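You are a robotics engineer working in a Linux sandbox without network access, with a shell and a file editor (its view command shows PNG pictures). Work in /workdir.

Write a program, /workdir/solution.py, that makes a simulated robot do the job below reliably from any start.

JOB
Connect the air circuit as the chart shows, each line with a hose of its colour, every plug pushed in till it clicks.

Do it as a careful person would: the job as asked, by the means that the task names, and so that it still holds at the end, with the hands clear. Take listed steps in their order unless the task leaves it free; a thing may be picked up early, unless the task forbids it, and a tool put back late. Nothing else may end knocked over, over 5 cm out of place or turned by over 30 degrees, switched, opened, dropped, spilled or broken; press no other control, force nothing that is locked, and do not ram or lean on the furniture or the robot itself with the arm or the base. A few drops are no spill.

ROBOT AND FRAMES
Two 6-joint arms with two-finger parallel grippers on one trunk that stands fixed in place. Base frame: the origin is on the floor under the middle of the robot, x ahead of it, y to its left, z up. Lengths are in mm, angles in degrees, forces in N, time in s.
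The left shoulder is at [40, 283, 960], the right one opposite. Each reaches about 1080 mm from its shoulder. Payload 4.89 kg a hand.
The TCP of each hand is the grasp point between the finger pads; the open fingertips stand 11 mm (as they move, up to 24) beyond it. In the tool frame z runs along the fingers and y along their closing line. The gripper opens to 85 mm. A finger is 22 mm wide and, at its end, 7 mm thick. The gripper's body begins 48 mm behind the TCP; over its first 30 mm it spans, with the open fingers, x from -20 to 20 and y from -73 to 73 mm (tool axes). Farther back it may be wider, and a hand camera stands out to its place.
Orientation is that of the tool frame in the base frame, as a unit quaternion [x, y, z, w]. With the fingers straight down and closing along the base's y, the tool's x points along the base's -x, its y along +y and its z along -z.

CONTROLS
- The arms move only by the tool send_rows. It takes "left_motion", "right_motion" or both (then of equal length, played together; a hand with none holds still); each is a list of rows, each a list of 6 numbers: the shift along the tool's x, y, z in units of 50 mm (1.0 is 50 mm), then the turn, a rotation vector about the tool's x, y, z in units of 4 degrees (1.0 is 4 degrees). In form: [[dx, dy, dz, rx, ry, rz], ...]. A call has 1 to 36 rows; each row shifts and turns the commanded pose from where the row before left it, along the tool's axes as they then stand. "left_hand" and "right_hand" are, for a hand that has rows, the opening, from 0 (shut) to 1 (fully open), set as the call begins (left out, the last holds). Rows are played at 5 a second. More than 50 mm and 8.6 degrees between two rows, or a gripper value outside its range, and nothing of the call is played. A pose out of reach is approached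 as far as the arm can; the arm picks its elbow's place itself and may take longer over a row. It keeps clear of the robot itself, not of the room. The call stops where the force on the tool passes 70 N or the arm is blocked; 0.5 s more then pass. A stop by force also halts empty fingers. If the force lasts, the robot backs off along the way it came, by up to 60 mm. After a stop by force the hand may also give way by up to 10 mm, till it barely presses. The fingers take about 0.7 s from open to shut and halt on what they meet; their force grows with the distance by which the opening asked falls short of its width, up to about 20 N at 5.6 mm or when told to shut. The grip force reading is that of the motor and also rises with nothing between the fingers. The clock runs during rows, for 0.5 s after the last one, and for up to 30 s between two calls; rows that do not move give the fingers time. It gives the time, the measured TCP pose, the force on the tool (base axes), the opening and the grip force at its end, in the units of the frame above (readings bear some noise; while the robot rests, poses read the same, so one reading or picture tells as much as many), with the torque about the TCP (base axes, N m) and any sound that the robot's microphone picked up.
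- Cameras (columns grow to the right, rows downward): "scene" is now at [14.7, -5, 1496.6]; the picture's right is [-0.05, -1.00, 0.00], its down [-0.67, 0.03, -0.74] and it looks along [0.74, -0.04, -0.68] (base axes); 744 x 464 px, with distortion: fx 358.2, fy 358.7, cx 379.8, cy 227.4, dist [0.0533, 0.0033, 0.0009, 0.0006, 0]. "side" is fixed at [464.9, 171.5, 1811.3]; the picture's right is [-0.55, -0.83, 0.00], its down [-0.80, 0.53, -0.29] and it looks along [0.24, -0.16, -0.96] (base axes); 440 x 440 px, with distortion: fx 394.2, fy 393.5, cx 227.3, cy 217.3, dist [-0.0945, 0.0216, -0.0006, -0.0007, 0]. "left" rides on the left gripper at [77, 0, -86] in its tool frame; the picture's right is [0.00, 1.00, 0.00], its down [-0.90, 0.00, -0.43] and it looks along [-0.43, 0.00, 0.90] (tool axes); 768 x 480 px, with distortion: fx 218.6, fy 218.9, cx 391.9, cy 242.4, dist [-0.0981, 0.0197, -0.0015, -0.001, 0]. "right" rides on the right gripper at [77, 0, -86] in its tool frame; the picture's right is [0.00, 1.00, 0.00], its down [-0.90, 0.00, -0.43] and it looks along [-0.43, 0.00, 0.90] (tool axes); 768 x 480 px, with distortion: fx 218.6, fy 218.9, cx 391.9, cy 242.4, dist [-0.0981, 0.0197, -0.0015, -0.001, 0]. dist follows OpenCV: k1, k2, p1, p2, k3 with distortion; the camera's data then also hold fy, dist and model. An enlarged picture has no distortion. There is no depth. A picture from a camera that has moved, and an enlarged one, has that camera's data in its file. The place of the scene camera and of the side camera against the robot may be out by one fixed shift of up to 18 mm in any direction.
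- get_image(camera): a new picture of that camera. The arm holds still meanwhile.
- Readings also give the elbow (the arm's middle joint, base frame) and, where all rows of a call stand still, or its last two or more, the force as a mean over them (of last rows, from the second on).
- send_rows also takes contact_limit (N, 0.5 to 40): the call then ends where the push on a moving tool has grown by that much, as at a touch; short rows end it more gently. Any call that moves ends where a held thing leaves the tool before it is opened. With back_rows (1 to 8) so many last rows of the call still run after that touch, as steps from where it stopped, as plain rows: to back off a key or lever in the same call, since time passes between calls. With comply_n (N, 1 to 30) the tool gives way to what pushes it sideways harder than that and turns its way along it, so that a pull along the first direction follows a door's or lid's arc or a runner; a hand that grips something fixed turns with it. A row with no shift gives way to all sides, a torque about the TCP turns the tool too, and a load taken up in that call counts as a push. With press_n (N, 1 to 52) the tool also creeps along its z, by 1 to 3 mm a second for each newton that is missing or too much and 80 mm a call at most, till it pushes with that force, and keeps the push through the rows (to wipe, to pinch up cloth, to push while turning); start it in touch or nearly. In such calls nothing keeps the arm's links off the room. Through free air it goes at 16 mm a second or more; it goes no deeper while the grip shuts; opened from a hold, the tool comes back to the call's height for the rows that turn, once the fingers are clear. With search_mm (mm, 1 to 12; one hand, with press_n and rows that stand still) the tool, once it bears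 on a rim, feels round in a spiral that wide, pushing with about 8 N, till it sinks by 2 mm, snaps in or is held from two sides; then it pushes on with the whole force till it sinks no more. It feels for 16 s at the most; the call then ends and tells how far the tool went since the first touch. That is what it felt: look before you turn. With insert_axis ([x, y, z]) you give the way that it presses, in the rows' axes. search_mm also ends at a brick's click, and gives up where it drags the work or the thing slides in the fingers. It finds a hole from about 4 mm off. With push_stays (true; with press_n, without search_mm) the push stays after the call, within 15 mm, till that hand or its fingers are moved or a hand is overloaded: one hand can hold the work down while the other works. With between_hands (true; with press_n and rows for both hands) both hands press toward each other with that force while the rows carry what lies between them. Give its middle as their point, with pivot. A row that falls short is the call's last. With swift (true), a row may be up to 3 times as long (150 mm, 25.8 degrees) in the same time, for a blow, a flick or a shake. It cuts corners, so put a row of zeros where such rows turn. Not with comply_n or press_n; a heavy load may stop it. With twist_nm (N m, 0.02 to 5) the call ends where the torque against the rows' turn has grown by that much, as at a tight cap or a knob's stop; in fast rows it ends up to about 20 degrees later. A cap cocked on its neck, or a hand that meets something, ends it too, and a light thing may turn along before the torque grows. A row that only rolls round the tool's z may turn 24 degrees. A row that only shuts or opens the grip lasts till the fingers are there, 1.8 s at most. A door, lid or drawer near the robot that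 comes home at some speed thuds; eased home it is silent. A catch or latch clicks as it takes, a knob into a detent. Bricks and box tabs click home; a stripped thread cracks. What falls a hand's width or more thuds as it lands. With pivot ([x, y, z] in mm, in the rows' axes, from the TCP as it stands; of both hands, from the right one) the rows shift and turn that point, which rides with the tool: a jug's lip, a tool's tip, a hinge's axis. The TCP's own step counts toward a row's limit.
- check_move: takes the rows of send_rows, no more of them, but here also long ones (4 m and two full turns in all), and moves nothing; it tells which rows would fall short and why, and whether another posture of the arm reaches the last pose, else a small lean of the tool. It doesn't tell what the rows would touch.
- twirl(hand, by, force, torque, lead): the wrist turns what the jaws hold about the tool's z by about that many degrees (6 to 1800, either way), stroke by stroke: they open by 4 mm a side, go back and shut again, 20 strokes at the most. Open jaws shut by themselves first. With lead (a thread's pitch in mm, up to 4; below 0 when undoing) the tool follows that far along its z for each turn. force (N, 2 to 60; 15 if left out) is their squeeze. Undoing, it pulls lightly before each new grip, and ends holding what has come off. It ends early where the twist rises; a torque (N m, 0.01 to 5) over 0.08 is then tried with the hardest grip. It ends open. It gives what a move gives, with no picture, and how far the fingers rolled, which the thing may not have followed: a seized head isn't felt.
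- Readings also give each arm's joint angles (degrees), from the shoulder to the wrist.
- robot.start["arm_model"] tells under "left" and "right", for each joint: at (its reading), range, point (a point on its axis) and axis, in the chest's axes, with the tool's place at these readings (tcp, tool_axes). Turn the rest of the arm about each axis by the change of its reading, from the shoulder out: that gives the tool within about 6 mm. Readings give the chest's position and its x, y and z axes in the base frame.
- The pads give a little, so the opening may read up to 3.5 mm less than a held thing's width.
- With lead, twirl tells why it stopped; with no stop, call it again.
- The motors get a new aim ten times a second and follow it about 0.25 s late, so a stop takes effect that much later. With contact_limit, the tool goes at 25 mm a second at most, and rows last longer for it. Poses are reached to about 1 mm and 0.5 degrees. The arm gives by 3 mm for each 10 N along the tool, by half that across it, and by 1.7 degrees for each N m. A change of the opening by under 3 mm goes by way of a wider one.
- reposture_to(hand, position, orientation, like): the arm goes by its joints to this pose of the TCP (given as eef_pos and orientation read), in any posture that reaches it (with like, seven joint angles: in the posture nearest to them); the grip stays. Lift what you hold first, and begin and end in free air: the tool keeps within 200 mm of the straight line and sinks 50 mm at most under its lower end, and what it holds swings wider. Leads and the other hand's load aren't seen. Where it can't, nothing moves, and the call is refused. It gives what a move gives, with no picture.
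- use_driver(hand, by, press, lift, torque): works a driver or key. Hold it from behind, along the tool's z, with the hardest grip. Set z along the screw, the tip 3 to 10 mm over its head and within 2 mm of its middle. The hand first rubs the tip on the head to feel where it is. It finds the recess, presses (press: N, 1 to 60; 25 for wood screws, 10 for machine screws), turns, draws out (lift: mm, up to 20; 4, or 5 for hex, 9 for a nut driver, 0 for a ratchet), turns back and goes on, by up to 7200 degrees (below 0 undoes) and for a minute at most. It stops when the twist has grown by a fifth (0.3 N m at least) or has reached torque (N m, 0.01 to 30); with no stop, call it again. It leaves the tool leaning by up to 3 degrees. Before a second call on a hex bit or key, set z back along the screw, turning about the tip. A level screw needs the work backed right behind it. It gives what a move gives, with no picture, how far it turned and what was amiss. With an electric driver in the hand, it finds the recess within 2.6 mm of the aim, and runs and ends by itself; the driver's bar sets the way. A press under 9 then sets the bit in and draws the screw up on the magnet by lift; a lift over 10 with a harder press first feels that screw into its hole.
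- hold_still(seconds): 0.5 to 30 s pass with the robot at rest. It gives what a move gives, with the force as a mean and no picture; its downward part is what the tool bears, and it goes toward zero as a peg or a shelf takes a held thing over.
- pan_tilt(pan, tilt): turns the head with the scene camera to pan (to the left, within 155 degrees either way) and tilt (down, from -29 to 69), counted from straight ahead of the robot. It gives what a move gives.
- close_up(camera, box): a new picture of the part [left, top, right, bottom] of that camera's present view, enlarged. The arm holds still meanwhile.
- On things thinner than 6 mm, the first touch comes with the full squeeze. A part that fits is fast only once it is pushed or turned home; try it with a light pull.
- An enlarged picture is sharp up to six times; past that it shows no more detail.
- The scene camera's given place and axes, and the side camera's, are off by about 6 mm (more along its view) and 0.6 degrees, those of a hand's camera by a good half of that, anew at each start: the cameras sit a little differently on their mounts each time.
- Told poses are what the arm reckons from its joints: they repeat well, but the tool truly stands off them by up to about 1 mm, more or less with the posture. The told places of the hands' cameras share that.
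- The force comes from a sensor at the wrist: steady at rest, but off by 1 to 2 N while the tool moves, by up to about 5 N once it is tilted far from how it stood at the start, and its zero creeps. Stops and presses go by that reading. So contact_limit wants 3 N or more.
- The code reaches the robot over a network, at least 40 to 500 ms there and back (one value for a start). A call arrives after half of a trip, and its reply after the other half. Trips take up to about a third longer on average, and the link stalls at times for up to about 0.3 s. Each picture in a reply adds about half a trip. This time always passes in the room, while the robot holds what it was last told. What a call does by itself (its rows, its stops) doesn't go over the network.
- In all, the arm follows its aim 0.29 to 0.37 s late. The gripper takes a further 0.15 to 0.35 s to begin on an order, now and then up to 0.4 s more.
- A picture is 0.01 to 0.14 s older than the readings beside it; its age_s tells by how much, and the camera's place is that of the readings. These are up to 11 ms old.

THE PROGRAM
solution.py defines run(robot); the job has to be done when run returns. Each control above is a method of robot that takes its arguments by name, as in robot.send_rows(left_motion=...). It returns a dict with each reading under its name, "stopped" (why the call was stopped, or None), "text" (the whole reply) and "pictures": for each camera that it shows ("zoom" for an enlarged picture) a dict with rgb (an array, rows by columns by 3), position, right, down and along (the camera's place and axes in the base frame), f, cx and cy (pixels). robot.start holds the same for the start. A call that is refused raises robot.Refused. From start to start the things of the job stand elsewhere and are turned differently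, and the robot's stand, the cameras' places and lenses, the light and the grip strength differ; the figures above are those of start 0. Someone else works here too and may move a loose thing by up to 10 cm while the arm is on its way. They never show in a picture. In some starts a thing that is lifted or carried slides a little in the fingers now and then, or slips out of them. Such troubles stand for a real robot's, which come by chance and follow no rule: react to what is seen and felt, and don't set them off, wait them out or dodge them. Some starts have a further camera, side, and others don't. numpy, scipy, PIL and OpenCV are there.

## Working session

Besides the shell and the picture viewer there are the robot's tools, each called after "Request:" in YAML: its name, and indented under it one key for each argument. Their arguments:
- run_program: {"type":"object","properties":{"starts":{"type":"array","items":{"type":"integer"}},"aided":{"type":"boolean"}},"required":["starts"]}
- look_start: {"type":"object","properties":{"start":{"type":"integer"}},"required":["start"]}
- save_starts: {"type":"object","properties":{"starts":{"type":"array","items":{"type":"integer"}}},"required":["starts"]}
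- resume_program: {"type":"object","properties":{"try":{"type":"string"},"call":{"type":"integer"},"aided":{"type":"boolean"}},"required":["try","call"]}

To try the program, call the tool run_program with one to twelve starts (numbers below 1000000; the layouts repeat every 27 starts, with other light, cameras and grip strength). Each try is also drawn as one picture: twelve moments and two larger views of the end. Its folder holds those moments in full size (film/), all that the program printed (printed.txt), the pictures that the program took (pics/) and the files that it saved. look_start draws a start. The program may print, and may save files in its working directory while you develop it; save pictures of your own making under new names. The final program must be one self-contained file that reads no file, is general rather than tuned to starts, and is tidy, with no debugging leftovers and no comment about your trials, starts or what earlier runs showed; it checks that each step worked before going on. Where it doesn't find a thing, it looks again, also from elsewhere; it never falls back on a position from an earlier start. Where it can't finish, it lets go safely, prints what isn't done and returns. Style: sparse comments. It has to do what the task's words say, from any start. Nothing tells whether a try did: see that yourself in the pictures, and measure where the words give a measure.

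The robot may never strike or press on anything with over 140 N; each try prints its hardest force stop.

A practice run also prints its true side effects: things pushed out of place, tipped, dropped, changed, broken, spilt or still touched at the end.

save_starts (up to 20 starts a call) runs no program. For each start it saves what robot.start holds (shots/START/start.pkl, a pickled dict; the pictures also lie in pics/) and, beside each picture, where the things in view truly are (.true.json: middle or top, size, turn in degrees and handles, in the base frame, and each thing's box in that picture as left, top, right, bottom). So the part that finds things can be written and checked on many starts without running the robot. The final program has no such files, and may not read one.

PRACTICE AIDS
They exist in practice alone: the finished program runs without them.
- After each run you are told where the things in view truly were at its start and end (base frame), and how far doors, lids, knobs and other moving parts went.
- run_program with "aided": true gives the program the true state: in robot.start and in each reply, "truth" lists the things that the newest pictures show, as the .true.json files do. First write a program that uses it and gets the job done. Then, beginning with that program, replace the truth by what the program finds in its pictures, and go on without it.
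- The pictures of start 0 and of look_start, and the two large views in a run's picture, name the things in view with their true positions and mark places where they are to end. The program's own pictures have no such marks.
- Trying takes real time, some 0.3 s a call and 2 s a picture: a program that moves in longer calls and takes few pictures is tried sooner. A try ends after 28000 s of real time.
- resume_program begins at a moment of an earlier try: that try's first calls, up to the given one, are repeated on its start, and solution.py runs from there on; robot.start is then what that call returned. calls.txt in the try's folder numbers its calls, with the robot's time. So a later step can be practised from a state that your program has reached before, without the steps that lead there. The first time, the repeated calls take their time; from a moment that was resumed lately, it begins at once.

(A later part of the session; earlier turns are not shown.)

```bash
cd /workdir && cat src/e_job.py
```

```text
# ---------------------------------------------------------------- the job

VALVE_PORTS = [4, 5, 6, 7]
PORT_GROUPS = ([0, 1, 2, 3], VALVE_PORTS, [8, 9])
TRAVEL_HEIGHT, CARRY_HEIGHT = 130.0, 66.0  # of the held point, over the bench
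MOST_MOVES, MOST_IDLE = 90, 35


def around(point, x, y, z=0.0):
    return point + lattice([-x, x], [-y, y], [-z, z])


class Job:
    def __init__(self, robot):
        self.link = Link(robot)
        self.arms = [Arm(self.link, hand) for hand in HANDS]
        self.rail = self.seen_rail = self.scene = self.grey = None
        self.lines, self.hoses = [], []
        self.seated = {}
        self.setbacks, self.laid, self.misses, self.idle = [], [], [], 0
        self.busy = self.arms[0]

    # ------------------------------------------------------------ getting about

    def rise(self, arm):
        floor = (self.rail.table if self.rail else BENCH_HEIGHT) + TRAVEL_HEIGHT
        return arm.stance + stance(UP * max(0.0, floor - arm.stance[2]), 0)

    def travel(self, arm, goal, **options):
        """Takes an empty hand to the goal, over the top of everything."""
        self.turn_to(arm)
        start = self.rise(arm)
        over = goal + stance(UP * max(0.0, self.rail.table + TRAVEL_HEIGHT - goal[2]), 0)
        arm.move(start, over, goal, **options)
        if np.linalg.norm(arm.pose()[0] - arm.aim) > 12:
            arm.sync()
            raise Trouble(f"the {arm.hand} hand does not reach its place")

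    def park(self, arm):
        goal = stance([450, 520 * arm.side, 1000], 0)
        if np.linalg.norm(arm.stance - goal) > 5:
            arm.steer_by(HOLD)
            arm.move(self.rise(arm), goal)

    def turn_to(self, arm):
        """Only one arm at a time is over the bench."""
        if arm is not self.busy:
            self.park(self.busy)
        self.busy = arm

    def camera_over(self, arm, point, yaw):
        """The stance that has the hand's camera at this point, or as near to it as the arm reaches."""
        point = point + tool_axes(yaw) @ (HOLD - arm.lens.pos)
        while arm.slack(point, yaw) < 22:
            point -= 10 * heading(arm.pan(point))
        return stance(point, yaw)

    # ------------------------------------------------------------ first looks

    def scene_close_up(self, points):
        return self.link.close_up("scene", self.scene.project(points), self.scene)

    def locate_rail(self):
        for head in (None, (0, 42), (20, 42), (-20, 42), (0, 30), (0, 55)):
            if head:
                self.link.call("pan_tilt", pan=head[0], tilt=head[1])
            self.scene = self.link.picture("scene")
            for valve in valve_candidates(self.scene)[:3]:
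                rail, match = find_rail(self.scene_close_up(around(valve, 65, 410, 40)), valve)
                if match > 0.5 and self.scene.shows(rail.world(lattice([-250, 0], [-550, 550], [-PORT_HEIGHT]))).all():
                    self.rail = self.seen_rail = rail
                    return
        raise Trouble("the valves were not found")

    def locate_chart(self):
        for y, half in ((0, 260), (30, 230), (0, 330), (100, 280), (-100, 280), (0, 420)):
            view = self.scene_close_up(self.rail.world(np.vstack([lattice([150], [y - half, y + half], [-40]),
                                                                  lattice([330], [y - half, y + half], [260])])))
            self.lines = read_chart(view, view.scale(self.rail.world([290, 0, 100])))
            if self.lines:
                return
        self.lines = []
        raise Trouble("the chart could not be read")

    def calibrate(self, arm):
        """Corrects the hand's camera by the sight of its fingers over the bench."""
        best = 0.4
        for x, y in ((-260, 250), (-240, 420), (-260, 80)):
            self.travel(arm, stance(self.rail.world([x, y * arm.side, 110]), self.rail.yaw),
                        opening=FULL_OPENING, rest=3)
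            view = arm.look(lattice([-14, 14], [-56, 56], [0]), in_tool=True)
            lens, match = fit_mount(view.placed(arm.told.pos, arm.told.axes))
            if match > best:
                best, arm.lens = match, arm.told.placed(lens.pos, lens.axes)
            if match > 0.65:
                return

    def look_at_ports(self, arm, lookout, ports, doubt=6):
        self.travel(arm, lookout, opening=FULL_OPENING, rest=3)
        middle = np.array([-8, PORT_Y[ports].mean(), 0])
        return arm.look(self.rail.world(around(middle, 26 + doubt, np.ptp(PORT_Y[ports]) / 2 + 30 + doubt, 15)))

    def sight_ports(self, arm, ports, places, doubt):
        """Looks from one place after the other till the ports are clear. Gives the best match, lookout and rail."""
        fits = []
        for place in places:
            lookout = stance(self.rail.world(place), self.rail.yaw, LEAN)
            rail, match = fit_ports(self.look_at_ports(arm, lookout, ports, doubt), self.rail, ports, doubt)
            fits.append((match, lookout, rail))
            if match > 0.85:
                break
        return max(fits, key=lambda fit: fit[0])

    def refine_rail(self, arm):
        """Corrects the rail's rough place by the control valve, as the hand's camera sees it."""
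        match, _, rail = self.sight_ports(arm, VALVE_PORTS, ((-10, 0, 65), (5, 25, 80), (-25, -25, 80)), 36)
        if match < 0.55:
            raise Trouble("the control valve's ports were not found")
        self.rail = rail

    def measure_ports(self, arm):
        """Finds the mouths of the ports that this arm reaches, as its own camera sees them."""
        for ports in PORT_GROUPS[::arm.side]:
            near = [port for port in ports if arm.slack(self.rail.port(port, SEATED), self.rail.yaw, LEAN) > 20]
            if near:
                y = PORT_Y[near].mean()
                match, lookout, rail = self.sight_ports(arm, ports, ((-22, y, 46), (-12, y + 15, 52), (-12, y - 15, 52)), 6)
                if match < 0.65:
                    rail = self.rail
                arm.mouths.update({port: rail.port(port) for port in near})
                arm.lookouts.append((lookout, ports, rail))

    def prepare(self):
        for arm in self.arms:
            self.park(arm)
        self.locate_rail()
        self.locate_chart()
        for arm in sorted(self.arms, key=lambda arm: -arm.side * self.rail.origin[1]):
            self.calibrate(arm)
            if self.rail is self.seen_rail:
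                self.refine_rail(arm)
            self.measure_ports(arm)
        found = [(PORT_Y[port], mouth) for arm in self.arms for port, mouth in arm.mouths.items()]
        if len({y for y, _ in found}) < len(PORT_Y):
            raise Trouble("not all ports are within reach")
        way, origin = np.polyfit(*zip(*found), 1)
        self.rail = Rail(origin, yaw_of(way) - 90)

    # ------------------------------------------------------------ surveying the hoses

    @staticmethod
    def bench_strips(rail):
        edges = np.linspace(BENCH[2], BENCH[3], 4)
        return [rail.world(lattice([BENCH[0] - 10, back], edges[i:i + 2], [-PORT_HEIGHT, 10]))
                for i, back in enumerate((110, 60, 110))]

    def top_sight(self, arm):
        """The bench as a hand's camera sees it from high above."""
        self.travel(arm, self.camera_over(arm, self.rail.world([-120, 20, 440]), 0.0), rest=3)
        return Sight(mosaic([arm.look(strip) for strip in self.bench_strips(self.rail)]), self.rail)

    def scene_sight(self):
        """The bench in the scene camera's pictures, which are lined up by the rail."""
        self.park(self.busy)
        view = mosaic([self.scene_close_up(strip) for strip in self.bench_strips(self.seen_rail)])
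        return Sight(view.placed(view.pos + self.rail.origin - self.seen_rail.origin, view.axes), self.rail)

    def seated_plugs(self):
        return [seated_plug(self.rail, port, colour) for port, colour in self.seated.items()]

    def trace(self, sight):
        return [hose for colour in COLOURS for hose in sight.find_hoses(
            colour, [plug for plug in self.seated_plugs() if plug.colour == colour],
            [hose for hose in self.hoses if hose.colour == colour])]

    def flaws(self, hoses):
        """How much these hoses differ from the whole ones that the chart calls for."""
        whole = [hose for hose in hoses if len(hose.ends) == 2 and 0.85 < 5 * len(hose.line) / HOSE_LENGTH < 1.3]
        wanted = [line[0] for line in self.lines]
        return (sum(max(wanted.count(c) - [hose.colour for hose in whole].count(c), 0) for c in COLOURS)
                + sum(len(hose.ports) == 2 and (hose.colour, *sorted(hose.ports)) not in self.lines for hose in whole))

    def survey(self):
        """Checks the plugs that are in, and traces the hoses; where that leaves doubts, from elsewhere too."""
        sight = self.top_sight(self.busy)
        doubts = {plug.port for plug in self.seated_plugs() if "pop" in self.link.heard or not sight.shows_seated(plug)}
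        self.link.heard = ""
        if doubts:
            self.inspect(doubts)
            sight = self.top_sight(self.busy)
        other = next(arm for arm in self.arms if arm is not self.busy)
        found = [self.trace(sight)]
        for look in (lambda: self.top_sight(other), self.scene_sight):
            if self.flaws(found[-1]):
                found.append(self.trace(look()))
        self.hoses = min(found, key=self.flaws)

    # ------------------------------------------------------------ taking hold

    def overlook(self, arm, grasp, opening):
        """A sight of the place of a grasp from straight above, or as nearly as the arm reaches."""
        self.travel(arm, self.camera_over(arm, grasp[:3] + 205 * UP, grasp[3]), opening=opening, rest=3)
        sight = Sight(arm.look(grasp[:3] + lattice([-65, 65], [-65, 65], [0]) @ turn(grasp[3]).T), self.rail)
        self.grey = sight.grey
        return sight

    @staticmethod
    def check_room(top, point, yaw, along, own, reach):
        """No other hose may lie between or under the fingers."""
        across = np.r_[np.arange(own, reach), -np.arange(own, reach)]
        spots = point + lattice(np.arange(*along), across, [0]) @ turn(yaw).T
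        if sample(top.any, top.view.project(spots)).sum() > 20:
            raise Trouble("another hose is in the fingers' way")

    def hover(self, arm, grasp):
        goal = grasp - stance(55 * finger_way(*grasp[3:]), 0)
        if np.linalg.norm(goal[:3] - arm.stance[:3]) < 20:
            arm.move(goal, rest=3)
        else:
            self.travel(arm, goal, rest=3)
        arm.settle(0.8)

    def aim_at_plug(self, move, top):
        """The grasp and the plug's pitch in it, from the sight above and a second one from between the fingers."""
        arm, colour = move.arm, move.hose.colour
        plugs = [plug for plug in top.find_plugs(colour, self.rail.table + SLEEVE_RADIUS)
                 if np.linalg.norm(plug.pos - move.plug.pos) < 30 and abs(wrap(plug.yaw - move.plug.yaw)) < 45]
        if not plugs:
            raise Trouble("the plug is not where it was seen")
        plug = min(plugs, key=lambda p: np.linalg.norm(p.pos - move.plug.pos))
        self.check_room(top, plug.pos, plug.yaw, (-15, 12), 9.5, 18)
        yaw = move.grasp[3] + wrap(plug.yaw - move.plug.yaw)
        self.hover(arm, stance(plug.pos, yaw, move.grasp[4]))
        near = Sight(arm.look(around(plug.pos, 22, 22, 10)), self.rail, top.grey)
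        shots = [sight.sleeve_shot(colour, plug) for sight in (top, near)]
        sight_line = (plug.pos - top.view.pos) / (plug.pos - top.view.pos)[2]
        guesses = [plug.pose() + np.r_[rise * sight_line, 0, pitch] for rise in range(-2, 36, 2) for pitch in (-14, 0, 14)]
        x = max(guesses, key=lambda g: outline_contrast(*shots[1], g, 7))
        x, _ = fit_outline(shots, x, (10, 6, 4, 3), (5, 5, 3, 10, 4), 0.025)
        if outline_contrast(*shots[1], x, 4) < 0.1:
            raise Trouble("the plug was not made out from near")
        x[2] = max(x[2], self.rail.table + SLEEVE_RADIUS)
        tip = np.clip(x[4] - np.clip(x[4], -5, 5), -15, 8) * (move.kind == "connect")
        return stance(x[:3], yaw + wrap(x[3] - plug.yaw), move.grasp[4] + tip), x[4] - tip

    def aim_at_hose(self, colour, grasp, sight, reach):
        """The grasp, set onto the hose that this sight shows nearest to it."""
        point, yaw = np.r_[grasp[:2], self.rail.table + HOSE_RADIUS], grasp[3]
        trials = lattice(np.arange(-reach, reach + 0.1, 0.5), np.arange(-30, 31, 3))
        centres = point + trials[:, :1] * heading(yaw + 90)
        axes = np.stack([heading(yaw + trials[:, 1]), heading(yaw + trials[:, 1] + 90)], 1)
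        inside, beside = (sample(sight.own[colour], sight.view.project(
            centres[:, None] + lattice(np.arange(-12, 13, 3), across) @ axes)).mean(1)
            for across in ([-2, 0, 2], [-5, -4, 4, 5]))
        k = (inside - 0.6 * beside - 0.015 * np.abs(trials[:, 0])).argmax()
        if inside[k] < 0.7:
            raise Trouble("the hose is not where it was seen")
        return stance(centres[k] + 2 * UP, yaw + trials[k, 1])

    def descend(self, arm, grasp, short=2.0):
        if not arm.try_move(grasp, step=5, rest=2, contact_limit=8) and arm.stance[2] > grasp[2] + short:
            raise Trouble("the fingers came down on something")

    def take(self, move, planner):
        """Closes the fingers on the plug or hose. Gives the angle by which it points up."""
        arm, colour, pitch = move.arm, move.hose.colour, 0.0
        if move.kind == "unplug":
            return self.unplug(move)
        top = self.overlook(arm, move.grasp, move.opening)
        if move.plug:
            grasp, pitch = self.aim_at_plug(move, top)
        else:
            grasp = self.aim_at_hose(colour, move.grasp, top, 20)
            self.check_room(top, grasp[:3], grasp[3], (-11, 12), 6, 14)
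            self.hover(arm, grasp)
            grasp = self.aim_at_hose(colour, grasp, Sight(arm.look(around(grasp[:3], 25, 25, 10)), self.rail, top.grey), 8)
            self.hover(arm, grasp)
        if planner.fixed.finger_gaps(grasp[None, :3], grasp[None, 3], grasp[4], move.opening)[0] < -1:
            raise Trouble("the rail is in the fingers' way")
        self.descend(arm, grasp)
        self.close_on(arm, *((12.5, 17) if move.plug else (2, 9)))
        move.grasp = grasp
        return pitch

    @staticmethod
    def close_on(arm, least, most):
        if not least < arm.grip(0) < most:
            raise Trouble(f"the fingers closed on {arm.width():.1f} mm")

    def take_at_port(self, arm, port, x):
        grasp = self.facing(arm, port, x - 1)
        self.travel(arm, grasp + stance(50 * UP, 0), opening=PLUG_OPENING, rest=3)
        arm.settle()
        self.descend(arm, grasp)
        self.close_on(arm, 12.5, 17)

    def unplug(self, move):
        arm, port = move.arm, move.plug.port
        self.take_at_port(arm, port, SEATED)
        if not arm.try_move(self.facing(arm, port, -50), step=3, rest=2, contact_limit=16) or not self.holds(move):
            raise Trouble("the plug does not come out")
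        del self.seated[port]
        move.grasp = move.goal

    def push(self, move):
        """Pushes a hose along with the shut fingers."""
        arm = move.arm
        start = push_stance(self.rail, move.kind, move.grasp)
        self.setbacks.append(start[:3])
        top = self.overlook(arm, stance((move.grasp[:3] + move.goal[:3]) / 2, start[3]), 0.0)
        start = push_stance(self.rail, move.kind, self.aim_at_hose(move.hose.colour, move.grasp, top, 12))
        self.hover(arm, start)
        self.descend(arm, start, 7.0 if move.kind == "rake" else 3.0)
        arm.try_move(arm.stance + move.goal - move.grasp, step=10, contact_limit=8)

    def sleeve_in_hand(self, arm, colour, guess):
        """The pose of the held sleeve, in a frame in which it lies level at the origin if held as meant."""
        axes = tool_axes(0, LEAN)
        view = arm.look(around(HOLD, 20, 25, 12), in_tool=True)
        view = view.placed(axes @ (view.pos - HOLD), axes @ view.axes)
        shot = colour_scores(view.rgb, self.grey, 1.2)[colour], sleeve_outline(view, guess)
        trials = guess + lattice(np.arange(-14, 14.1, 1), [0], [0], [0], [-16, -8, 0, 8, 16])
        x = max(trials, key=lambda g: outline_contrast(*shot, g, 6) - 0.002 * np.abs(g - guess).sum())
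        x, _ = fit_outline([shot], x, (9, 5, 4, 3), (8, 2, 0.05, 2, 2), 0.02, guess)
        if outline_contrast(*shot, x, 4) < 0.1:
            raise Trouble("the plug is not seen in the fingers")
        return x

    # ------------------------------------------------------------ carrying

    @staticmethod
    def holds(move):
        return move.arm.width() > (10 if move.plug else 1.5)

    def carry(self, move, *stances):
        arrived = move.arm.try_move(*stances, step=15, rest=2, contact_limit=7)
        if not self.holds(move):
            raise Trouble("it slipped out of the fingers")
        if not arrived:
            raise Snag("the hose is held back")

    def lifted(self, arm, goal):
        """The first stance of a carry: up, and a little toward the goal, so that the hose stays slack."""
        way = (goal - arm.stance)[:3] * (1, 1, 0)
        way *= min(1, 15 / (np.linalg.norm(way) + 1))
        if self.rail.local(arm.stance[:3])[0] > -80:
            way = -5 * heading(self.rail.yaw)
        return stance(np.r_[(arm.stance[:3] + way)[:2], self.rail.table + CARRY_HEIGHT], *arm.stance[3:])

    def lay_down(self, move, goal):
        over = goal + stance(UP * (self.rail.table + CARRY_HEIGHT - goal[2]), 0)
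        self.carry(move, self.lifted(move.arm, goal), over)
        move.arm.try_move(goal + stance(UP, 0), step=5, contact_limit=6)

    def put_back(self, move, goals):
        for goal in goals:
            with contextlib.suppress(Trouble):
                if self.holds(move):
                    self.lay_down(move, goal)
                return

    def let_go(self, arm, opening):
        arm.steer_by(HOLD)
        for wider in (0, 15, 0):
            arm.grip(opening + wider)
            depth = max(self.rail.table + CARRY_HEIGHT - arm.stance[2], 15)
            if arm.try_move(arm.stance - stance(depth * finger_way(*arm.stance[3:]), 0), step=10, contact_limit=9):
                return

    # ------------------------------------------------------------ plugging in

    def facing(self, arm, port, x, lean=LEAN, z=0.0):
        return stance(arm.mouths[port] + x * heading(self.rail.yaw) + z * UP, self.rail.yaw, lean)

    def clicks(self, action, *stances, **options):
        before = self.link.heard.count("snap")
        action(*stances, **options)
        return self.link.heard.count("snap") > before

    def push_home(self, arm, port, lean):
        """Pushes a plug whose stem is in the port until it clicks."""
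        for beyond in (2.5, 4.0, 5.5, 7.0):
            if self.clicks(arm.move, self.facing(arm, port, SEATED + beyond, lean), step=1.5, rest=2):
                return True
            if np.linalg.norm(arm.read("force")) > 16:
                break
        return False

    def feel_home(self, arm):
        """Lets a plug that bears on the port's rim feel for the hole."""
        axis = (heading(self.rail.yaw) @ arm.aim_axes).tolist()
        clicked = self.clicks(arm.play, [STILL] * 5, press_n=12, search_mm=4, insert_axis=axis)
        arm.sync()
        return clicked

    def connect(self, move, pitch):
        arm, port, colour = move.arm, move.port, move.hose.colour
        taken = self.sleeve_in_hand(arm, colour, np.array([0, 0, 0, 0, pitch]))
        lean = LEAN - pitch
        gate = self.facing(arm, port, -90, lean, CARRY_HEIGHT - PORT_HEIGHT)
        self.carry(move, self.lifted(arm, gate), gate, self.facing(arm, port, -52, lean, 20), self.facing(arm, port, -44, lean))
        for _ in range(3):
            held = self.sleeve_in_hand(arm, colour, taken)
            tilt = held[4] - taken[4]
            lean = LEAN - pitch - (tilt if abs(tilt) > 3 else 0)
            if not -7 < held[0] < 4 or abs(lean - LEAN) > 14:
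                raise Trouble("the plug sits badly in the fingers")
            arm.steer_by(HOLD + tool_axes(0, LEAN).T @ [held[0], held[1] / 2, 0])
            arm.move(self.facing(arm, port, -33.5, lean), step=6, rest=3)
            arm.settle()
            entered = arm.try_move(self.facing(arm, port, -23, lean), step=1.5, rest=1, contact_limit=7)
            if self.holds(move) and (self.push_home(arm, port, lean) if entered else self.feel_home(arm)):
                self.seated[port] = colour
                self.setbacks, self.laid, self.idle = [], [], 0
                return
            arm.move(arm.stance - stance((self.rail.local(arm.stance[:3])[0] + 44) * heading(self.rail.yaw), 0), step=4, rest=2)
            if not self.holds(move):
                raise Trouble("it slipped out of the fingers")
        self.misses.append((arm, port))
        raise Trouble(f"the plug does not go into {PORT_NAMES[port]}")

    def make(self, move, planner):
        arm, holding = move.arm, False
        place = move.grasp[:3]
        self.idle += 1
        try:
            if move.pushes:
                self.push(move)
            else:
                self.setbacks.append(place)
                pitch = self.take(move, planner)
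                holding = True
                if move.kind == "connect":
                    self.connect(move, pitch)
                else:
                    self.lay_down(move, move.goal)
                    self.laid.append(move.goal[:3])
        except Trouble as trouble:
            print(f"Trying anew, since {trouble}.")
            if holding:
                snagged = isinstance(trouble, Snag)
                self.put_back(move, [move.grasp] * 2 if snagged else [planner.free_spot(move, arm.stance), move.grasp])
        if arm.stance[2] < self.rail.table + 100:
            self.let_go(arm, move.opening)

    # ------------------------------------------------------------ checking

    def seat_depth(self, view, rail, port):
        """Where along the port's axis the sleeve of its plug stands, or None without one."""
        pose = np.r_[rail.port(port, SEATED), rail.yaw, 0]
        shot = Sight(view, self.rail).sleeve_shot(self.seated[port], seated_plug(rail, port, None))
        xs = np.arange(-16, 3, 0.25)
        contrasts = [outline_contrast(*shot, pose + np.r_[x * heading(rail.yaw), 0, 0], 2) for x in xs]
        return SEATED + xs[np.argmax(contrasts)] if max(contrasts) > 0.12 else None

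    def reseat(self, arm, port, x):
        try:
            self.take_at_port(arm, port, x)
            arm.move(self.facing(arm, port, SEATED + 2), step=1.5, rest=2)
        except Trouble as trouble:
            print(f"Trying anew, since {trouble}.")
        self.let_go(arm, PLUG_OPENING)

    def inspect(self, ports):
        """Looks at these plugs from near and pushes in those that stand out. Gives those not seen to be home."""
        ports = set(ports)
        for arm in self.arms:
            for lookout, group, rail in arm.lookouts:
                for attempt in range(4):
                    due = [port for port in group if port in ports and port in arm.mouths]
                    if not due:
                        break
                    view = self.look_at_ports(arm, lookout, group)
                    for port in due:
                        x = self.seat_depth(view, rail, port)
                        if x is None:
                            del self.seated[port]
                        if x is None or x > SEATED - 2.8:
                            ports.remove(port)
                        elif attempt < 3:
                            self.reseat(arm, port, x)
        return ports

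    # ------------------------------------------------------------ the whole

    def missing(self):
        return [f"{colour} from {PORT_NAMES[a]} to {PORT_NAMES[b]}" for colour, a, b in self.lines
                if a not in self.seated or b not in self.seated]

    def step(self):
        """Makes one move; true when the job is done."""
        if not self.missing():
            for port in self.inspect(self.seated):
                print(f"Not done: the plug in {PORT_NAMES[port]} stands out.")
            return not self.missing()
        self.survey()
        planner = Planner(self)
        move = planner.best_move()
        if move is None:
            raise Trouble("no hose can be taken")
        self.make(move, planner)
        return False

    def work(self):
        self.prepare()
        for _ in range(MOST_MOVES):
            try:
                if self.idle > MOST_IDLE or self.step():
                    return
            except Trouble as trouble:
                print(f"Trying anew, since {trouble}.")
                self.idle += 5

    def withdraw(self):
        for arm in self.arms:
            with contextlib.suppress(Trouble):
                if arm.opening == 0:
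                    arm.grip(PLUG_OPENING)
                self.park(arm)


def run(robot):
    job = Job(robot)
    try:
        job.work()
    except Trouble as trouble:
        print(f"Stopped, since {trouble}.")
    job.withdraw()
    for line in job.missing():
        print(f"Not done: {line}.")
```

```bash
cd /workdir && cat dev/debug.py | head -90; ls runs/016_start94818 | head -80; cat runs/016_start94818/log.txt | cut -c1-200 | head -120
```

```text
# ---- development logging
import pickle, traceback, time as _time
np.set_printoptions(precision=1, suppress=True, linewidth=170)
import builtins
def _out(*a):
    with open('log.txt','a') as f: builtins.print(*a,file=f)
def print(*a):
    _out('!!',*a)
    if _J: _J[0]._seq+='!'
    if not a[0].startswith('Trying'): builtins.print(*a)
def _log(job,*a):
    _out(f"[{job.link.last['time']:.0f}]",*a)
def _wrap(cls,name,after=None,before=None):
    f=getattr(cls,name)
    def g(self,*a,**k):
        if before: before(self,*a,**k)
        r=f(self,*a,**k)
        if after: after(self,r,*a,**k)
        return r
    setattr(cls,name,g)
_N=[0]
def _draw(job,hoses,sight):
    v=sight.view; im=v.rgb[:,:,::-1].copy()
    for k,h in enumerate(hoses):
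        col=[(255,255,255),(0,255,0),(255,0,255),(255,255,0),(0,128,255)][k%5] if len(h.ends)==2 else (0,0,0)
        for p in v.project(h.line)[::2]: cv2.circle(im,tuple(p.round().astype(int)),1,col,-1)
        for e in h.ends:
            a,b=v.project(e.at([0,45])).round().astype(int); cv2.arrowedLine(im,tuple(a),tuple(b),col,1,tipLength=.2)
    _N[0]+=1
    job._im=(im,v)
    _save(job)
    pickle.dump(dict(view=vars(v),rail=job.rail.pose(),seated=dict(job.seated),setbacks=job.setbacks,laid=job.laid,idle=job.idle),open(f's{_N[0]:02d}.pkl','wb'))
    _log(job,'survey',_N[0],'FLAWS' if job.flaws(hoses) else '',[(h.colour[0],[e.port if e.port is not None else round(e.score,2) for e in h.ends],len(h.line)*5,h.covered) for h in hoses])
def _save(job):
    im,v=job._im
    g=lattice(np.arange(50,-300,-1.),np.arange(680,-640,-1.),[-33]); u=v.project(job.rail.world(g)).reshape(350,-1,2).astype(np.float32)
    cv2.imwrite(f's{_N[0]:02d}.png',cv2.remap(im,u[...,0],u[...,1],cv2.INTER_LINEAR))
def _move(job,m,planner):
    _log(job,'MOVE',m.kind,m.arm.hand,m.hose.colour,'plug' if m.plug else 'hose',m.hose.ports,job.rail.local(m.grasp[:3])[:2].round(),m.grasp[3].round(),'->',m.port if m.goal is None else (job.rail.local(m.goal[:3])[:2].round(),m.goal[3].round().item()),'cost',round(float(m.cost)))
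    im,v=job._im
    a,b=v.project([m.grasp[:3],job.rail.port(m.port) if m.goal is None else m.goal[:3]]).astype(int)
    cv2.circle(im,tuple(a),14,(0,255,255),1); cv2.line(im,tuple(a),tuple(b),(0,255,255),1); _save(job)
    job._seq=getattr(job,'_seq','')+dict(connect='C' if m.cost<400 else 'X',shift=('s' if m.plug else 'h') if not m.hose.ports else ('f' if m.plug else 'g'),rake='r',nudge='n',unplug='u')[m.kind]
    _J[:]=[job]
_J=[]
_wrap(Job,'trace',_draw)
_wrap(Job,'make',before=_move)
_wrap(Job,'withdraw',lambda j,r:_log(j,'SEQ',getattr(j,'_seq','')))
_wrap(Job,'prepare',lambda j,r:_log(j,'rail',j.rail.pose(),'seen',j.seen_rail.pose(),[(a.hand,sorted(a.mouths),a.lens.pos-a.told.pos,[l[2].pose() for l in a.lookouts]) for a in j.arms]))
_wrap(Job,'aim_at_plug',lambda j,r,m,t:_log(j,'  aim',r[0]-m.grasp,'z',round(r[0][2]-j.rail.table,1),'pitch',round(r[1],1)))
_wrap(Job,'aim_at_hose',lambda j,r,c,g,*a:_log(j,'  aim hose',r-g))
_wrap(Job,'sleeve_in_hand',lambda j,r,a,c,g:_log(j,'  in hand',r,'w',a.width(),'F',a.read('force')))
_wrap(Job,'push_home',lambda j,r,a,*x:_log(j,'  push',r,'F',a.read('force'),'X',j.rail.local(a.pose()[0]+a.pose()[1]@a.hold)[0].round(1)),lambda j,a,*x:_log(j,'  entered F',a.read('force')))
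def _call(link,r,name,**k):
    extra=[l for l in r['text'].splitlines() if l.startswith('heard')]
    if r.get('stopped') or (extra and extra!=['heard: snap']): _out('     ',name,(r.get('stopped') or '')[:90],extra,[r.get(h+'_force') for h in HANDS if h+'_motion' in k])
_wrap(Link,'call',_call)
_wrap(Job,'seat_depth',lambda j,r,v,rail,p:_log(j,'  seat',p,r))
_wrap(Job,'feel_home',lambda j,r,a:_log(j,'  FEEL',r,a.read('force'),j.link.last['text'][-300:]))
_wrap(Link,'close_up',lambda l,r,c,*a:c!='scene' and r.pos[2]<1150 and cv2.imwrite(f'h{_N[0]:02d}_{l.last["time"]:04.0f}.jpg',r.rgb[:,:,::-1]))
_wrap(Job,'sight_ports',lambda j,r,a,p,*x:_log(j,'  ports',a.hand,p[0],round(r[0],2),r[2].pose()))
calls.txt
film
film.png
h00_0013.jpg
h00_0018.jpg
h00_0023.jpg
h00_0028.jpg
h00_0032.jpg
h00_0042.jpg
h00_0047.jpg
h00_0051.jpg
h01_0072.jpg
h01_0078.jpg
h02_0122.jpg
h02_0128.jpg
h03_0167.jpg
h03_0174.jpg
h04_0217.jpg
h04_0223.jpg
h04_0230.jpg
h04_0240.jpg
h05_0272.jpg
h05_0276.jpg
h05_0284.jpg
h05_0293.jpg
h06_0327.jpg
h06_0332.jpg
h06_0340.jpg
h06_0362.jpg
h07_0395.jpg
h07_0400.jpg
h07_0408.jpg
h07_0420.jpg
h08_0458.jpg
h08_0464.jpg
h08_0472.jpg
h08_0481.jpg
h09_0510.jpg
h09_0516.jpg
h09_0523.jpg
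h09_0535.jpg
h10_0572.jpg
h11_0588.jpg
h11_0593.jpg
h12_0634.jpg
h12_0640.jpg
h12_0647.jpg
h12_0672.jpg
h13_0705.jpg
h13_0711.jpg
h13_0718.jpg
h13_0732.jpg
h14_0764.jpg
h14_0767.jpg
h14_0775.jpg
h14_0788.jpg
h15_0821.jpg
h15_0827.jpg
h15_0834.jpg
h15_0847.jpg
h15_0866.jpg
h15_0871.jpg
h15_0875.jpg
h15_0887.jpg
log.txt
pics
printed.txt
s01.pkl
s01.png
s02.pkl
s02.png
s03.pkl
s03.png
s04.pkl
s04.png
s05.pkl
s05.png
s06.pkl
s06.png
s07.pkl
[18]   ports left 4 1.0 [854.4  29.7 777.3  -0.2]
[23]   ports left 0 0.98 [853.9  30.1 777.6  -0.1]
[28]   ports left 4 0.99 [854.3  30.  777.3  -0.1]
[32]   ports left 8 0.98 [855.3  30.  777.   -0.2]
[47]   ports right 8 0.98 [853.9  29.3 778.5  -0.1]
[51]   ports right 4 0.99 [853.3  29.5 778.8  -0.1]
[51] rail [853.9  29.8 778.   -0. ] seen [847.7  38.4 760.9   0.1] [('left', [0, 1, 2, 3, 4, 5, 6, 7, 8], array([ 0.4,  1.4, -1.1]), [array([853.9,  30.1, 777.6,  -0.1]), array([854.3,  30. , 777.3,  
[56] survey 1  [('b', [1.22, 1.25], 305, 0), ('b', [1.2, 1.25], 305, 2), ('y', [1.24, 1.19], 305, 0), ('r', [1.2, 1.25], 305, 0), ('r', [1.2, 1.21], 310, 0)]
[56] MOVE shift left red hose [] [-47. -25.] -109.0 -> (array([-215.,  -30.]), -74.0) cost -528
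[72]   aim hose [ 0.5 -0.2  0.   3.   0. ]
[78]   aim hose [0. 0. 0. 0. 0.]
[112] survey 2  [('b', [1.03, 1.23], 305, 0), ('b', [1.19, 1.06], 305, 0), ('y', [1.22, 1.24], 305, 0), ('r', [1.18, 1.24], 305, 0), ('r', [1.21, 1.24], 305, 0)]
[112] MOVE shift left blue plug [] [-124.  158.] 93.0 -> (array([-195.,  150.]), 82.0) cost -400
[128]   aim [-3.4 -1.6  0.3  1.9  0. ] z 7.3 pitch 7.1
[156] survey 3  [('b', [1.25, 1.12], 305, 0), ('b', [1.2, 1.19], 305, 0), ('y', [1.25, 1.21], 305, 0), ('r', [1.21, 1.24], 305, 0), ('r', [1.18, 1.24], 305, 0)]
[156] MOVE shift left red hose [] [-30. 227.] 98.0 -> (array([-215.,  240.]), 61.0) cost -193
[167]   aim hose [-4.  -0.5  0.  -3.   0. ]
[174]   aim hose [0. 0. 0. 0. 0.]
[208] survey 4  [('b', [1.25, 1.06], 305, 3), ('b', [1.17, 1.14], 305, 0), ('y', [1.14, 1.24], 305, 0), ('r', [1.22, 1.24], 305, 0), ('r', [1.23, 1.22], 305, 0)]
[208] MOVE connect left yellow plug [] [-107.   72.] -98.0 -> 4 cost 37
[223]   aim [-2.9 -2.4 -0.   2.   0. ] z 7.0 pitch 1.7
[230]   in hand [-0.6 -0.1  0.  -0.5  2. ] w 14.8 F [0.8 0.5 0.8]
[240]   in hand [-0.7  0.2  0.   0.2  1.9] w 14.8 F [0.9 0.3 0.3]
[252]   entered F [-1.4 -0.4  2.2]
[255]   push True F [-8.6 -0.2  2.4] X -15.5
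[264] survey 5  [('b', [1.25, 1.19], 305, 2), ('b', [1.17, 1.19], 305, 0), ('y', [4, 1.25], 305, 0), ('r', [1.24, 1.17], 305, 0), ('r', [1.21, 1.24], 305, 0)]
[264] MOVE connect left yellow plug [4] [-125.  328.] 79.0 -> 1 cost 12
[276]   aim [-3.7 -0.8 -0.  -0.9  0. ] z 7.0 pitch 1.8
[284]   in hand [0.3 0.5 0.  1.7 2.3] w 14.8 F [ 0.6 -0.4  0.4]
[293]   in hand [0.3 0.3 0.  1.4 2.6] w 14.8 F [ 1.2 -0.1  0.8]
[305]   entered F [-2.5 -1.3 -1.3]
[308]   push True F [-8.1 -0.7  0.2] X -15.0
[318] survey 6  [('b', [1.18, 1.24], 305, 2), ('b', [1.19, 1.23], 305, 0), ('y', [1, 4], 325, 0), ('r', [1.25, 1.23], 305, 0), ('r', [1.2, 1.24], 305, 0)]
[318] MOVE connect left blue plug [] [-162.  -47.] 107.0 -> 0 cost 67
[332]   aim [-4.1  1.3 -0.   0.2  0. ] z 7.0 pitch 1.8
[340]   in hand [-1.1  0.1  0.   0.4  1.7] w 14.8 F [ 0.6 -0.5 -0.4]
[362]   in hand [-1.2  0.3  0.   0.8  1.6] w 14.8 F [ 1.4 -0.6  0.4]
[373]   entered F [-1.4 -1.3  1.4]
[376]   push True F [-11.1  -1.4   2.5] X -16.3
[386] survey 7  [('b', [0, 1.24], 320, 0), ('b', [1.06, 1.23], 305, 3), ('y', [1, 4], 325, 0), ('r', [1.24, 1.23], 305, 0), ('r', [1.22, 1.24], 305, 0)]
[386] MOVE connect left blue plug [0] [-181.   67.] -101.0 -> 2 cost 21
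[400]   aim [-2.8 -2.2 -0.   0.1  0. ] z 7.0 pitch 1.6
[408]   in hand [-1.   0.   0.   0.2  1.9] w 14.8 F [ 1.5 -0.3  0.7]
[420]   in hand [-1.5  0.1  0.   0.1  1.6] w 14.4 F [ 1.9 -0.4  0.6]
      send_rows stopped in row 7 (left hand): the force on the tool changed by as much as was asked; the c [] [[1.9, -1.1, 0.9]]
      send_rows stopped in row 5 (left hand): it sank and bears again, or is held from two sides; the comm ['heard: snap'] [[1.7, -1.9, 0.7]]
[437]   FEEL True [ 1.7 -1.9  0.7] nce the first touch: [6.2, 0.4, 1.1]
chest position: [0.1, -0.0, 959.9]
chest axes: [[1.0, 0.0, 0.0], [0.0, 1.0, 0.0], [0.0, 0.0, 1.0]]
head pan, tilt: [9.2, 43.3]
heard: snap
stopped in row 5 (left hand): it sank and bears again, or is held from two sides; the commanded pose is now the measured one
[445] survey 8  [('b', [2, 0], 325, 0), ('b', [1.24, 1.08], 305, 2), ('y', [1, 4], 325, 1), ('r', [1.25, 1.19], 305, 0), ('r', [1.2, 1.22], 305, 0)]
[445] MOVE connect right red plug [] [-146. -295.] -79.0 -> 9 cost 14
[464]   aim [-3.5 -1.5  0.8  0.1  0. ] z 7.8 pitch 0.8
[472]   in hand [0.2 0.1 0.  0.1 0.3] w 14.8 F [0.1 0.5 0.4]
[481]   in hand [ 0.3  0.1  0.  -0.4  0.6] w 14.8 F [0.3 0.4 0.1]
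[489]   entered F [-2.9 -0.3  0.3]
[492]   push True F [-13.2   0.3   2.7] X -16.3
[501] survey 9  [('b', [2, 0], 330, 0), ('b', [1.2, 1.25], 305, 3), ('y', [4, 1], 330, 1), ('r', [9, 1.25], 325, 0), ('r', [1.25, 1.19], 305, 0)]
[501] MOVE connect right red plug [9] [-224.  -19.] 110.0 -> 7 cost 22
[516]   aim [ 1.2  1.9  0.9 -0.6  0. ] z 7.9 pitch 0.8
[523]   in hand [-0.6  0.1  0.  -0.2  1. ] w 14.8 F [-0.3  0.3 -0.4]
[535]   in hand [-0.6  0.1  0.   0.1  1.2] w 14.8 F [0.1 0.3 0.6]
[547]   entered F [-2.6  2.4 -0.5]
[550]   push True F [-8.5  0.9  0. ] X -15.5
[558] survey 10  [('b', [0, 2], 330, 0), ('b', [1.1, 1.24], 305, 3), ('y', [4, 1], 330, 1), ('r', [9, 7], 335, 0), ('r', [1.25, 1.03], 305, 0)]
[558] MOVE connect left red plug [] [-239.  194.] -117.0 -> 8 cost 197
!! Trying anew, since the plug is not where it was seen.
[578] survey 11  [('b', [2, 0], 325, 0), ('b', [1.25, 1.05], 305, 3), ('y', [1, 4], 325, 1), ('r', [7, 9], 325, 0), ('r', [1.25, 1.05], 305, 0)]
[578] MOVE shift left red plug [] [-79. 492.] -120.0 -> (array([-235.,  570.]), -89.0) cost -499
[593]   aim [-3.4 -2.  -0.   0.6  0. ] z 7.0 pitch 6.3
[626] survey 12  [('b', [2, 0], 325, 0), ('b', [1.25, 1.19], 305, 0), ('y', [1, 4], 325, 1), ('r', [7, 9], 325, 0), ('r', [1.08, 1.25], 305, 0)]
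[626] MOVE connect left red plug [] [-230.  236.] -90.0 -> 8 cost 96
[640]   aim [-2.7 -3.2  0.   0.3  0. ] z 7.0 pitch 1.8
[647]   in hand [-1.4 -0.   0.  -0.6  1.8] w 14.8 F [ 2.  -0.2  0.8]
[672]   in hand [-1.3  0.4 -0.   0.8  2.3] w 14.8 F [ 2.3 -0.3  1.2]
[683]   entered F [-0.6  0.9 -0.1]
[686]   push True F [-10.8   3.    2.4] X -14.9
[696] survey 13  [('b', [2, 0], 325, 0), ('b', [1.25, 1.06], 305, 0), ('y', [1, 4], 325, 1), ('r', [9, 7], 325, 0), ('r', [8, 1.24], 315, 0)]
[696] MOVE connect left red plug [8] [-236.   71.] 118.0 -> 6 cost 24
[711]   aim [-4.5  0.1 -0.  -0.6  0. ] z 7.0 pitch 1.8
[718]   in hand [ 0.   0.   0.  -0.   2.4] w 14.8 F [ 0.6 -0.9  0.7]
[732]   in hand [-0.   0.1  0.   0.2  2.5] w 14.8 F [ 1.7 -0.2  1.2]
[743]   entered F [-2.  -0.7 -0.6]
[746]   push True F [-7.3 -0.7  1.6] X -15.4
[755] survey 14  [('b', [2, 0], 325, 0), ('b', [1.24, 1.17], 305, 0), ('y', [1, 4], 325, 1), ('r', [9, 7], 325, 0), ('r', [8, 6], 325, 0)]
[755] MOVE connect left blue plug [] [-192.  151.] -98.0 -> 5 cost 113
[767]   aim [-3.1 -3.1 -0.  -0.1  0. ] z 7.0 pitch 1.5
[775]   in hand [-0.8  0.   0.   0.   1.4] w 14.8 F [ 1.7 -0.3  1.1]
[788]   in hand [-0.7  0.4  0.   0.9  1.6] w 14.8 F [ 2.1 -0.5  1.4]
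[799]   entered F [-0.7  1.3  2.5]
[803]   push True F [-8.4  1.5  3.1] X -15.7
[812] survey 15  [('b', [0, 2], 325, 0), ('b', [5, 1.24], 310, 0), ('y', [1, 4], 325, 1), ('r', [9, 7], 325, 0), ('r', [8, 6], 325, 0)]
[812] MOVE connect left blue plug [5] [-193.  265.] 104.0 -> 3 cost 31
[827]   aim [-3.8  0.3 -0.  -0.1  0. ] z 7.0 pitch 1.3
[834]   in hand [-0.   0.1  0.   0.1  2.2] w 14.8 F [ 1.1 -0.7  0.7]
[847]   in hand [-0.1  0.1  0.   0.4  2.4] w 14.8 F [ 1.8 -0.2  1. ]
[854]   entered F [-2.4 -1.8  1.3]
[857]   push True F [-9.3 -1.6  2. ] X -15.2
[866]   seat 0 -15.75
[866]   seat 1 -15.5
[866]   seat 2 -16.0
[866]   seat 3 -15.75
[871]   seat 4 -15.75
[871]   seat 5 -16.0
[871]   seat 6 -16.25
[871]   seat 7 -15.5
[875]   seat 8 -16.25
[887]   seat 9 -15.75
[892] SEQ hshCCCCCCC!sCCCC
```

```bash
cd /workdir && grep -h ports runs/016_*/log.txt | cut -c1-160 | head -90; cat dev/mont.py
```

```text
[14]   ports right 4 1.0 [854.3 -69.7 777.6  -0. ]
[18]   ports right 8 1.0 [854.3 -69.9 778.1   0. ]
[21]   ports right 4 1.0 [854.1 -69.9 778.2   0. ]
[25]   ports right 0 0.94 [854.3 -69.9 778.4   0.1]
[38]   ports left 0 0.98 [854.3 -70.6 778.6   0. ]
[41]   ports left 4 0.97 [854.3 -70.6 778.4  -0.1]
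[18]   ports right 4 1.0 [853.3 -19.3 778.2   0. ]
[22]   ports right 8 0.98 [853.3 -19.5 778.8   0. ]
[27]   ports right 4 0.99 [852.7 -19.4 778.7  -0. ]
[31]   ports right 0 0.96 [853.3 -19.1 778.4   0.1]
[46]   ports left 0 0.98 [853.5 -21.3 778.8  -0.2]
[51]   ports left 4 1.0 [854.1 -21.2 778.9  -0.3]
[14]   ports left 4 0.96 [854.6  30.3 777.7   0.1]
[18]   ports left 0 0.96 [855.5  30.1 778.    0.3]
[21]   ports left 4 0.99 [854.6  30.3 778.    0.2]
[24]   ports left 8 0.98 [854.3  30.4 777.7   0.1]
[37]   ports right 8 1.0 [853.8  29.7 778.4  -0.1]
[40]   ports right 4 0.99 [853.4  29.4 778.6  -0.1]
[16]   ports right 4 1.0 [ 903.8 -119.2  777.3    0.2]
[20]   ports right 8 1.0 [ 903.2 -119.2  777.4    0.2]
[23]   ports right 4 0.99 [ 903.6 -119.1  777.4    0.2]
[27]   ports right 0 0.96 [ 904.  -119.1  777.6    0.3]
[41]   ports left 0 0.96 [ 904.  -120.5  778.4   -0.1]
[45]   ports left 4 1.0 [ 903.5 -120.5  778.8   -0.2]
[14]   ports right 4 0.88 [853.6 -20.6 778.1  -0. ]
[18]   ports right 8 0.96 [853.9 -20.7 778.5  -0. ]
[21]   ports right 4 1.0 [853.7 -20.7 778.5  -0.1]
[25]   ports right 0 0.94 [853.7 -20.8 778.7   0. ]
[37]   ports left 0 0.98 [854.9 -20.1 779.5   0.1]
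[41]   ports left 4 1.0 [854.7 -20.3 779.5   0.1]
[16]   ports right 4 1.0 [854.4 -19.5 778.9   0.1]
[20]   ports right 8 1.0 [853.9 -19.5 779.1   0.1]
[24]   ports right 4 1.0 [854.1 -19.5 779.    0.1]
[28]   ports right 0 0.95 [853.6 -19.7 779.9   0.1]
[41]   ports left 0 0.98 [853.7 -19.2 778.3  -0.1]
[45]   ports left 4 0.99 [854.5 -19.1 778.1  -0.1]
[15]   ports left 4 1.0 [853.7  29.5 777.7   0. ]
[19]   ports left 0 0.98 [854.3  29.4 777.8   0.1]
[23]   ports left 4 1.0 [853.8  29.4 777.7   0. ]
[27]   ports left 8 0.98 [854.   29.4 777.6  -0. ]
[40]   ports right 8 1.0 [853.7  29.8 777.5   0. ]
[43]   ports right 4 1.0 [853.7  29.7 777.5   0.1]
[16]   ports right 4 1.0 [854.3 -70.6 777.9  -0.1]
[20]   ports right 8 0.98 [854.6 -70.8 778.1  -0.1]
[24]   ports right 4 1.0 [854.  -70.4 778.3  -0.1]
[27]   ports right 0 0.95 [854.2 -70.4 778.   -0. ]
[41]   ports left 0 0.97 [853.5 -70.6 778.5  -0.1]
[45]   ports left 4 0.98 [853.5 -70.3 778.4  -0.2]
[14]   ports right 4 1.0 [854.4 -20.8 777.9  -0.1]
[18]   ports right 8 1.0 [854.5 -20.7 778.3  -0.1]
[21]   ports right 4 0.99 [854.  -20.7 778.2  -0.1]
[24]   ports right 0 0.96 [854.  -21.  778.5   0. ]
[37]   ports left 0 0.98 [854.1 -20.  778.5   0. ]
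[40]   ports left 4 0.98 [854.  -20.2 778.7   0. ]
[16]   ports right 4 1.0 [854.2 -20.  778.4   0. ]
[20]   ports right 8 1.0 [853.8 -20.1 779.1  -0. ]
[24]   ports right 4 1.0 [853.9 -20.2 778.8   0. ]
[27]   ports right 0 0.94 [853.6 -20.1 779.5   0. ]
[41]   ports left 0 0.97 [854.2 -20.6 778.1  -0.1]
[44]   ports left 4 0.98 [854.5 -20.3 778.2  -0.1]
[15]   ports left 4 1.0 [854.2  29.3 777.7  -0. ]
[19]   ports left 0 0.97 [854.   29.5 778.2   0. ]
[23]   ports left 4 0.99 [854.   29.4 778.2  -0.1]
[26]   ports left 8 0.98 [853.9  29.4 778.   -0. ]
[39]   ports right 8 0.98 [854.1  29.3 777.9  -0.1]
[43]   ports right 4 1.0 [854.1  29.4 778.   -0.1]
[18]   ports left 4 1.0 [854.4  29.7 777.3  -0.2]
[23]   ports left 0 0.98 [853.9  30.1 777.6  -0.1]
[28]   ports left 4 0.99 [854.3  30.  777.3  -0.1]
[32]   ports left 8 0.98 [855.3  30.  777.   -0.2]
[47]   ports right 8 0.98 [853.9  29.3 778.5  -0.1]
[51]   ports right 4 0.99 [853.3  29.5 778.8  -0.1]
import sys,cv2,numpy as np,os
cols,w=int(sys.argv[1]),int(sys.argv[2]); ims=[]
for f in sys.argv[3:]:
    im=cv2.imread(f)
    if im is None: continue
    im=cv2.resize(im,(w,int(im.shape[0]*w/im.shape[1])),interpolation=cv2.INTER_AREA)
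    cv2.putText(im,os.path.basename(f)[:-4],(4,14),0,.5,(0,255,255),1); ims.append(im)
rows=[]
for i in range(0,len(ims),cols):
    r=ims[i:i+cols]; h=max(x.shape[0] for x in r)
    r=[np.pad(x,((0,h-x.shape[0]),(0,0),(0,0))) for x in r]+[np.zeros((h,w,3),np.uint8)]*(cols-len(r))
    rows.append(np.hstack(r))
cv2.imwrite('/workdir/v/a.png',np.vstack(rows))
```

```bash
cd /workdir && R=runs/016_start94818; python3 dev/mont.py 1 1100 $R/s10.png $R/s11.png $R/s12.png
```

```text
(no output)
```

View /workdir/v/a.png

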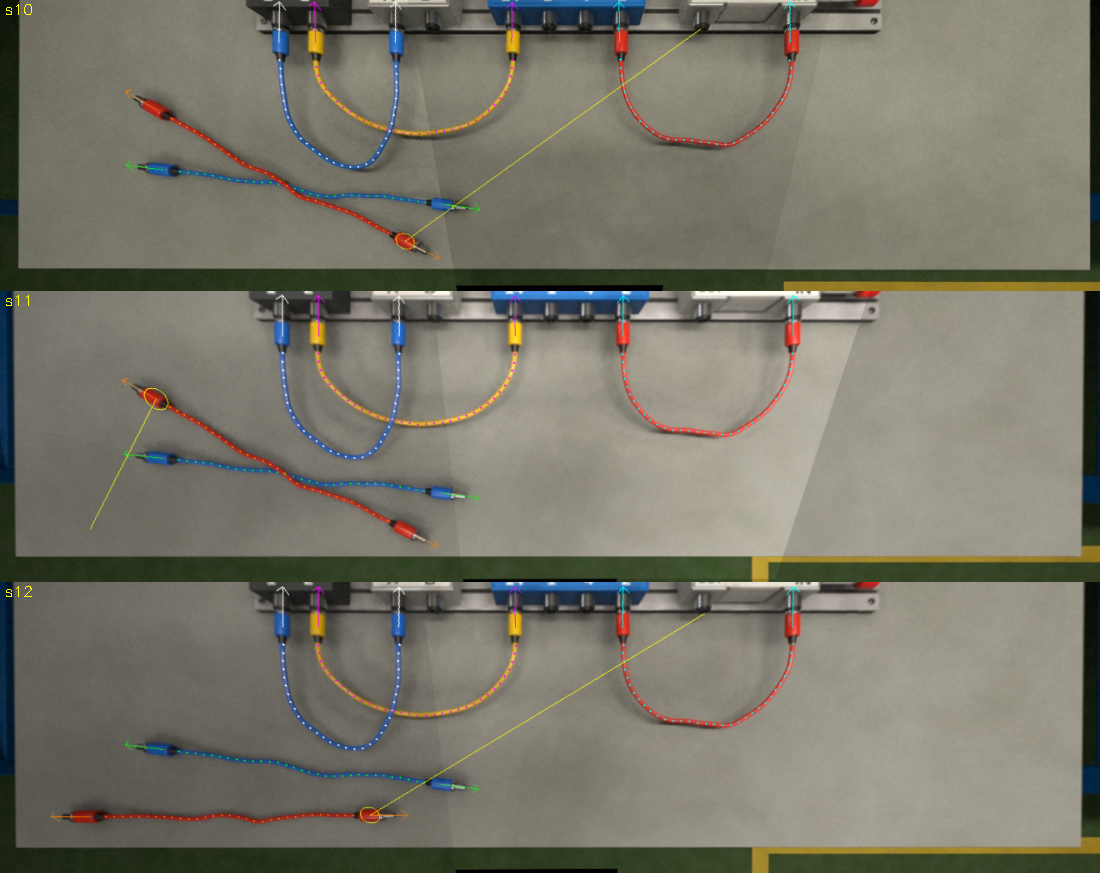

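View /workdir/runs/016_start94818/h10_0572.jpg

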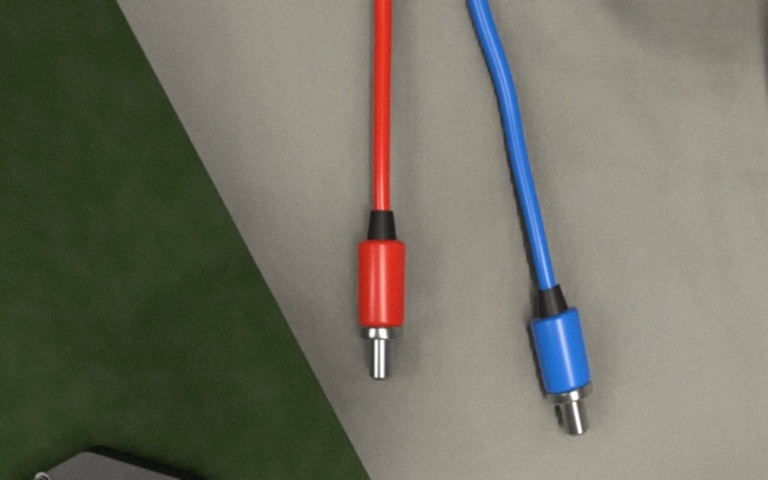

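```bash
cd /workdir && ls runs/016_start94818/pics | wc -l; ls runs/016_start94818/pics | head; grep -n "57[0-3]\." runs/016_start94818/calls.txt | cut -c1-200; cat t.py; ls dev
```

```text
226
000_left.json
000_left.png
000_right.json
000_right.png
000_scene.json
000_scene.png
000_side.json
000_side.png
004_scene.json
004_scene.png
207:207 572.1 s send_rows
208:208 572.6 s close_up
from dev.offline import *
for f in sys.argv[1:]:
    st=int(f.split('start')[1].split('/')[0])
    v,rail,seated=load(f); j=fake(st,rail,seated); j.hoses=j.trace(Sight(v,rail)); t=time.time()
    m=Planner(j).best_move(); print(f,j.flaws(j.hoses),m.kind,show(j,m),round(time.time()-t,1))
base.py
cache.py
calib.py
calib2.py
calib3.py
calib4.py
calib5.py
debug.py
exp1.py
fit0.py
kinks.py
mkrails.py
mont.py
moves.pkl
offline.py
rails.pkl
show.py
sol.py
sum.sh
toy.py
traces.pkl
traces_old.pkl
why.py
```

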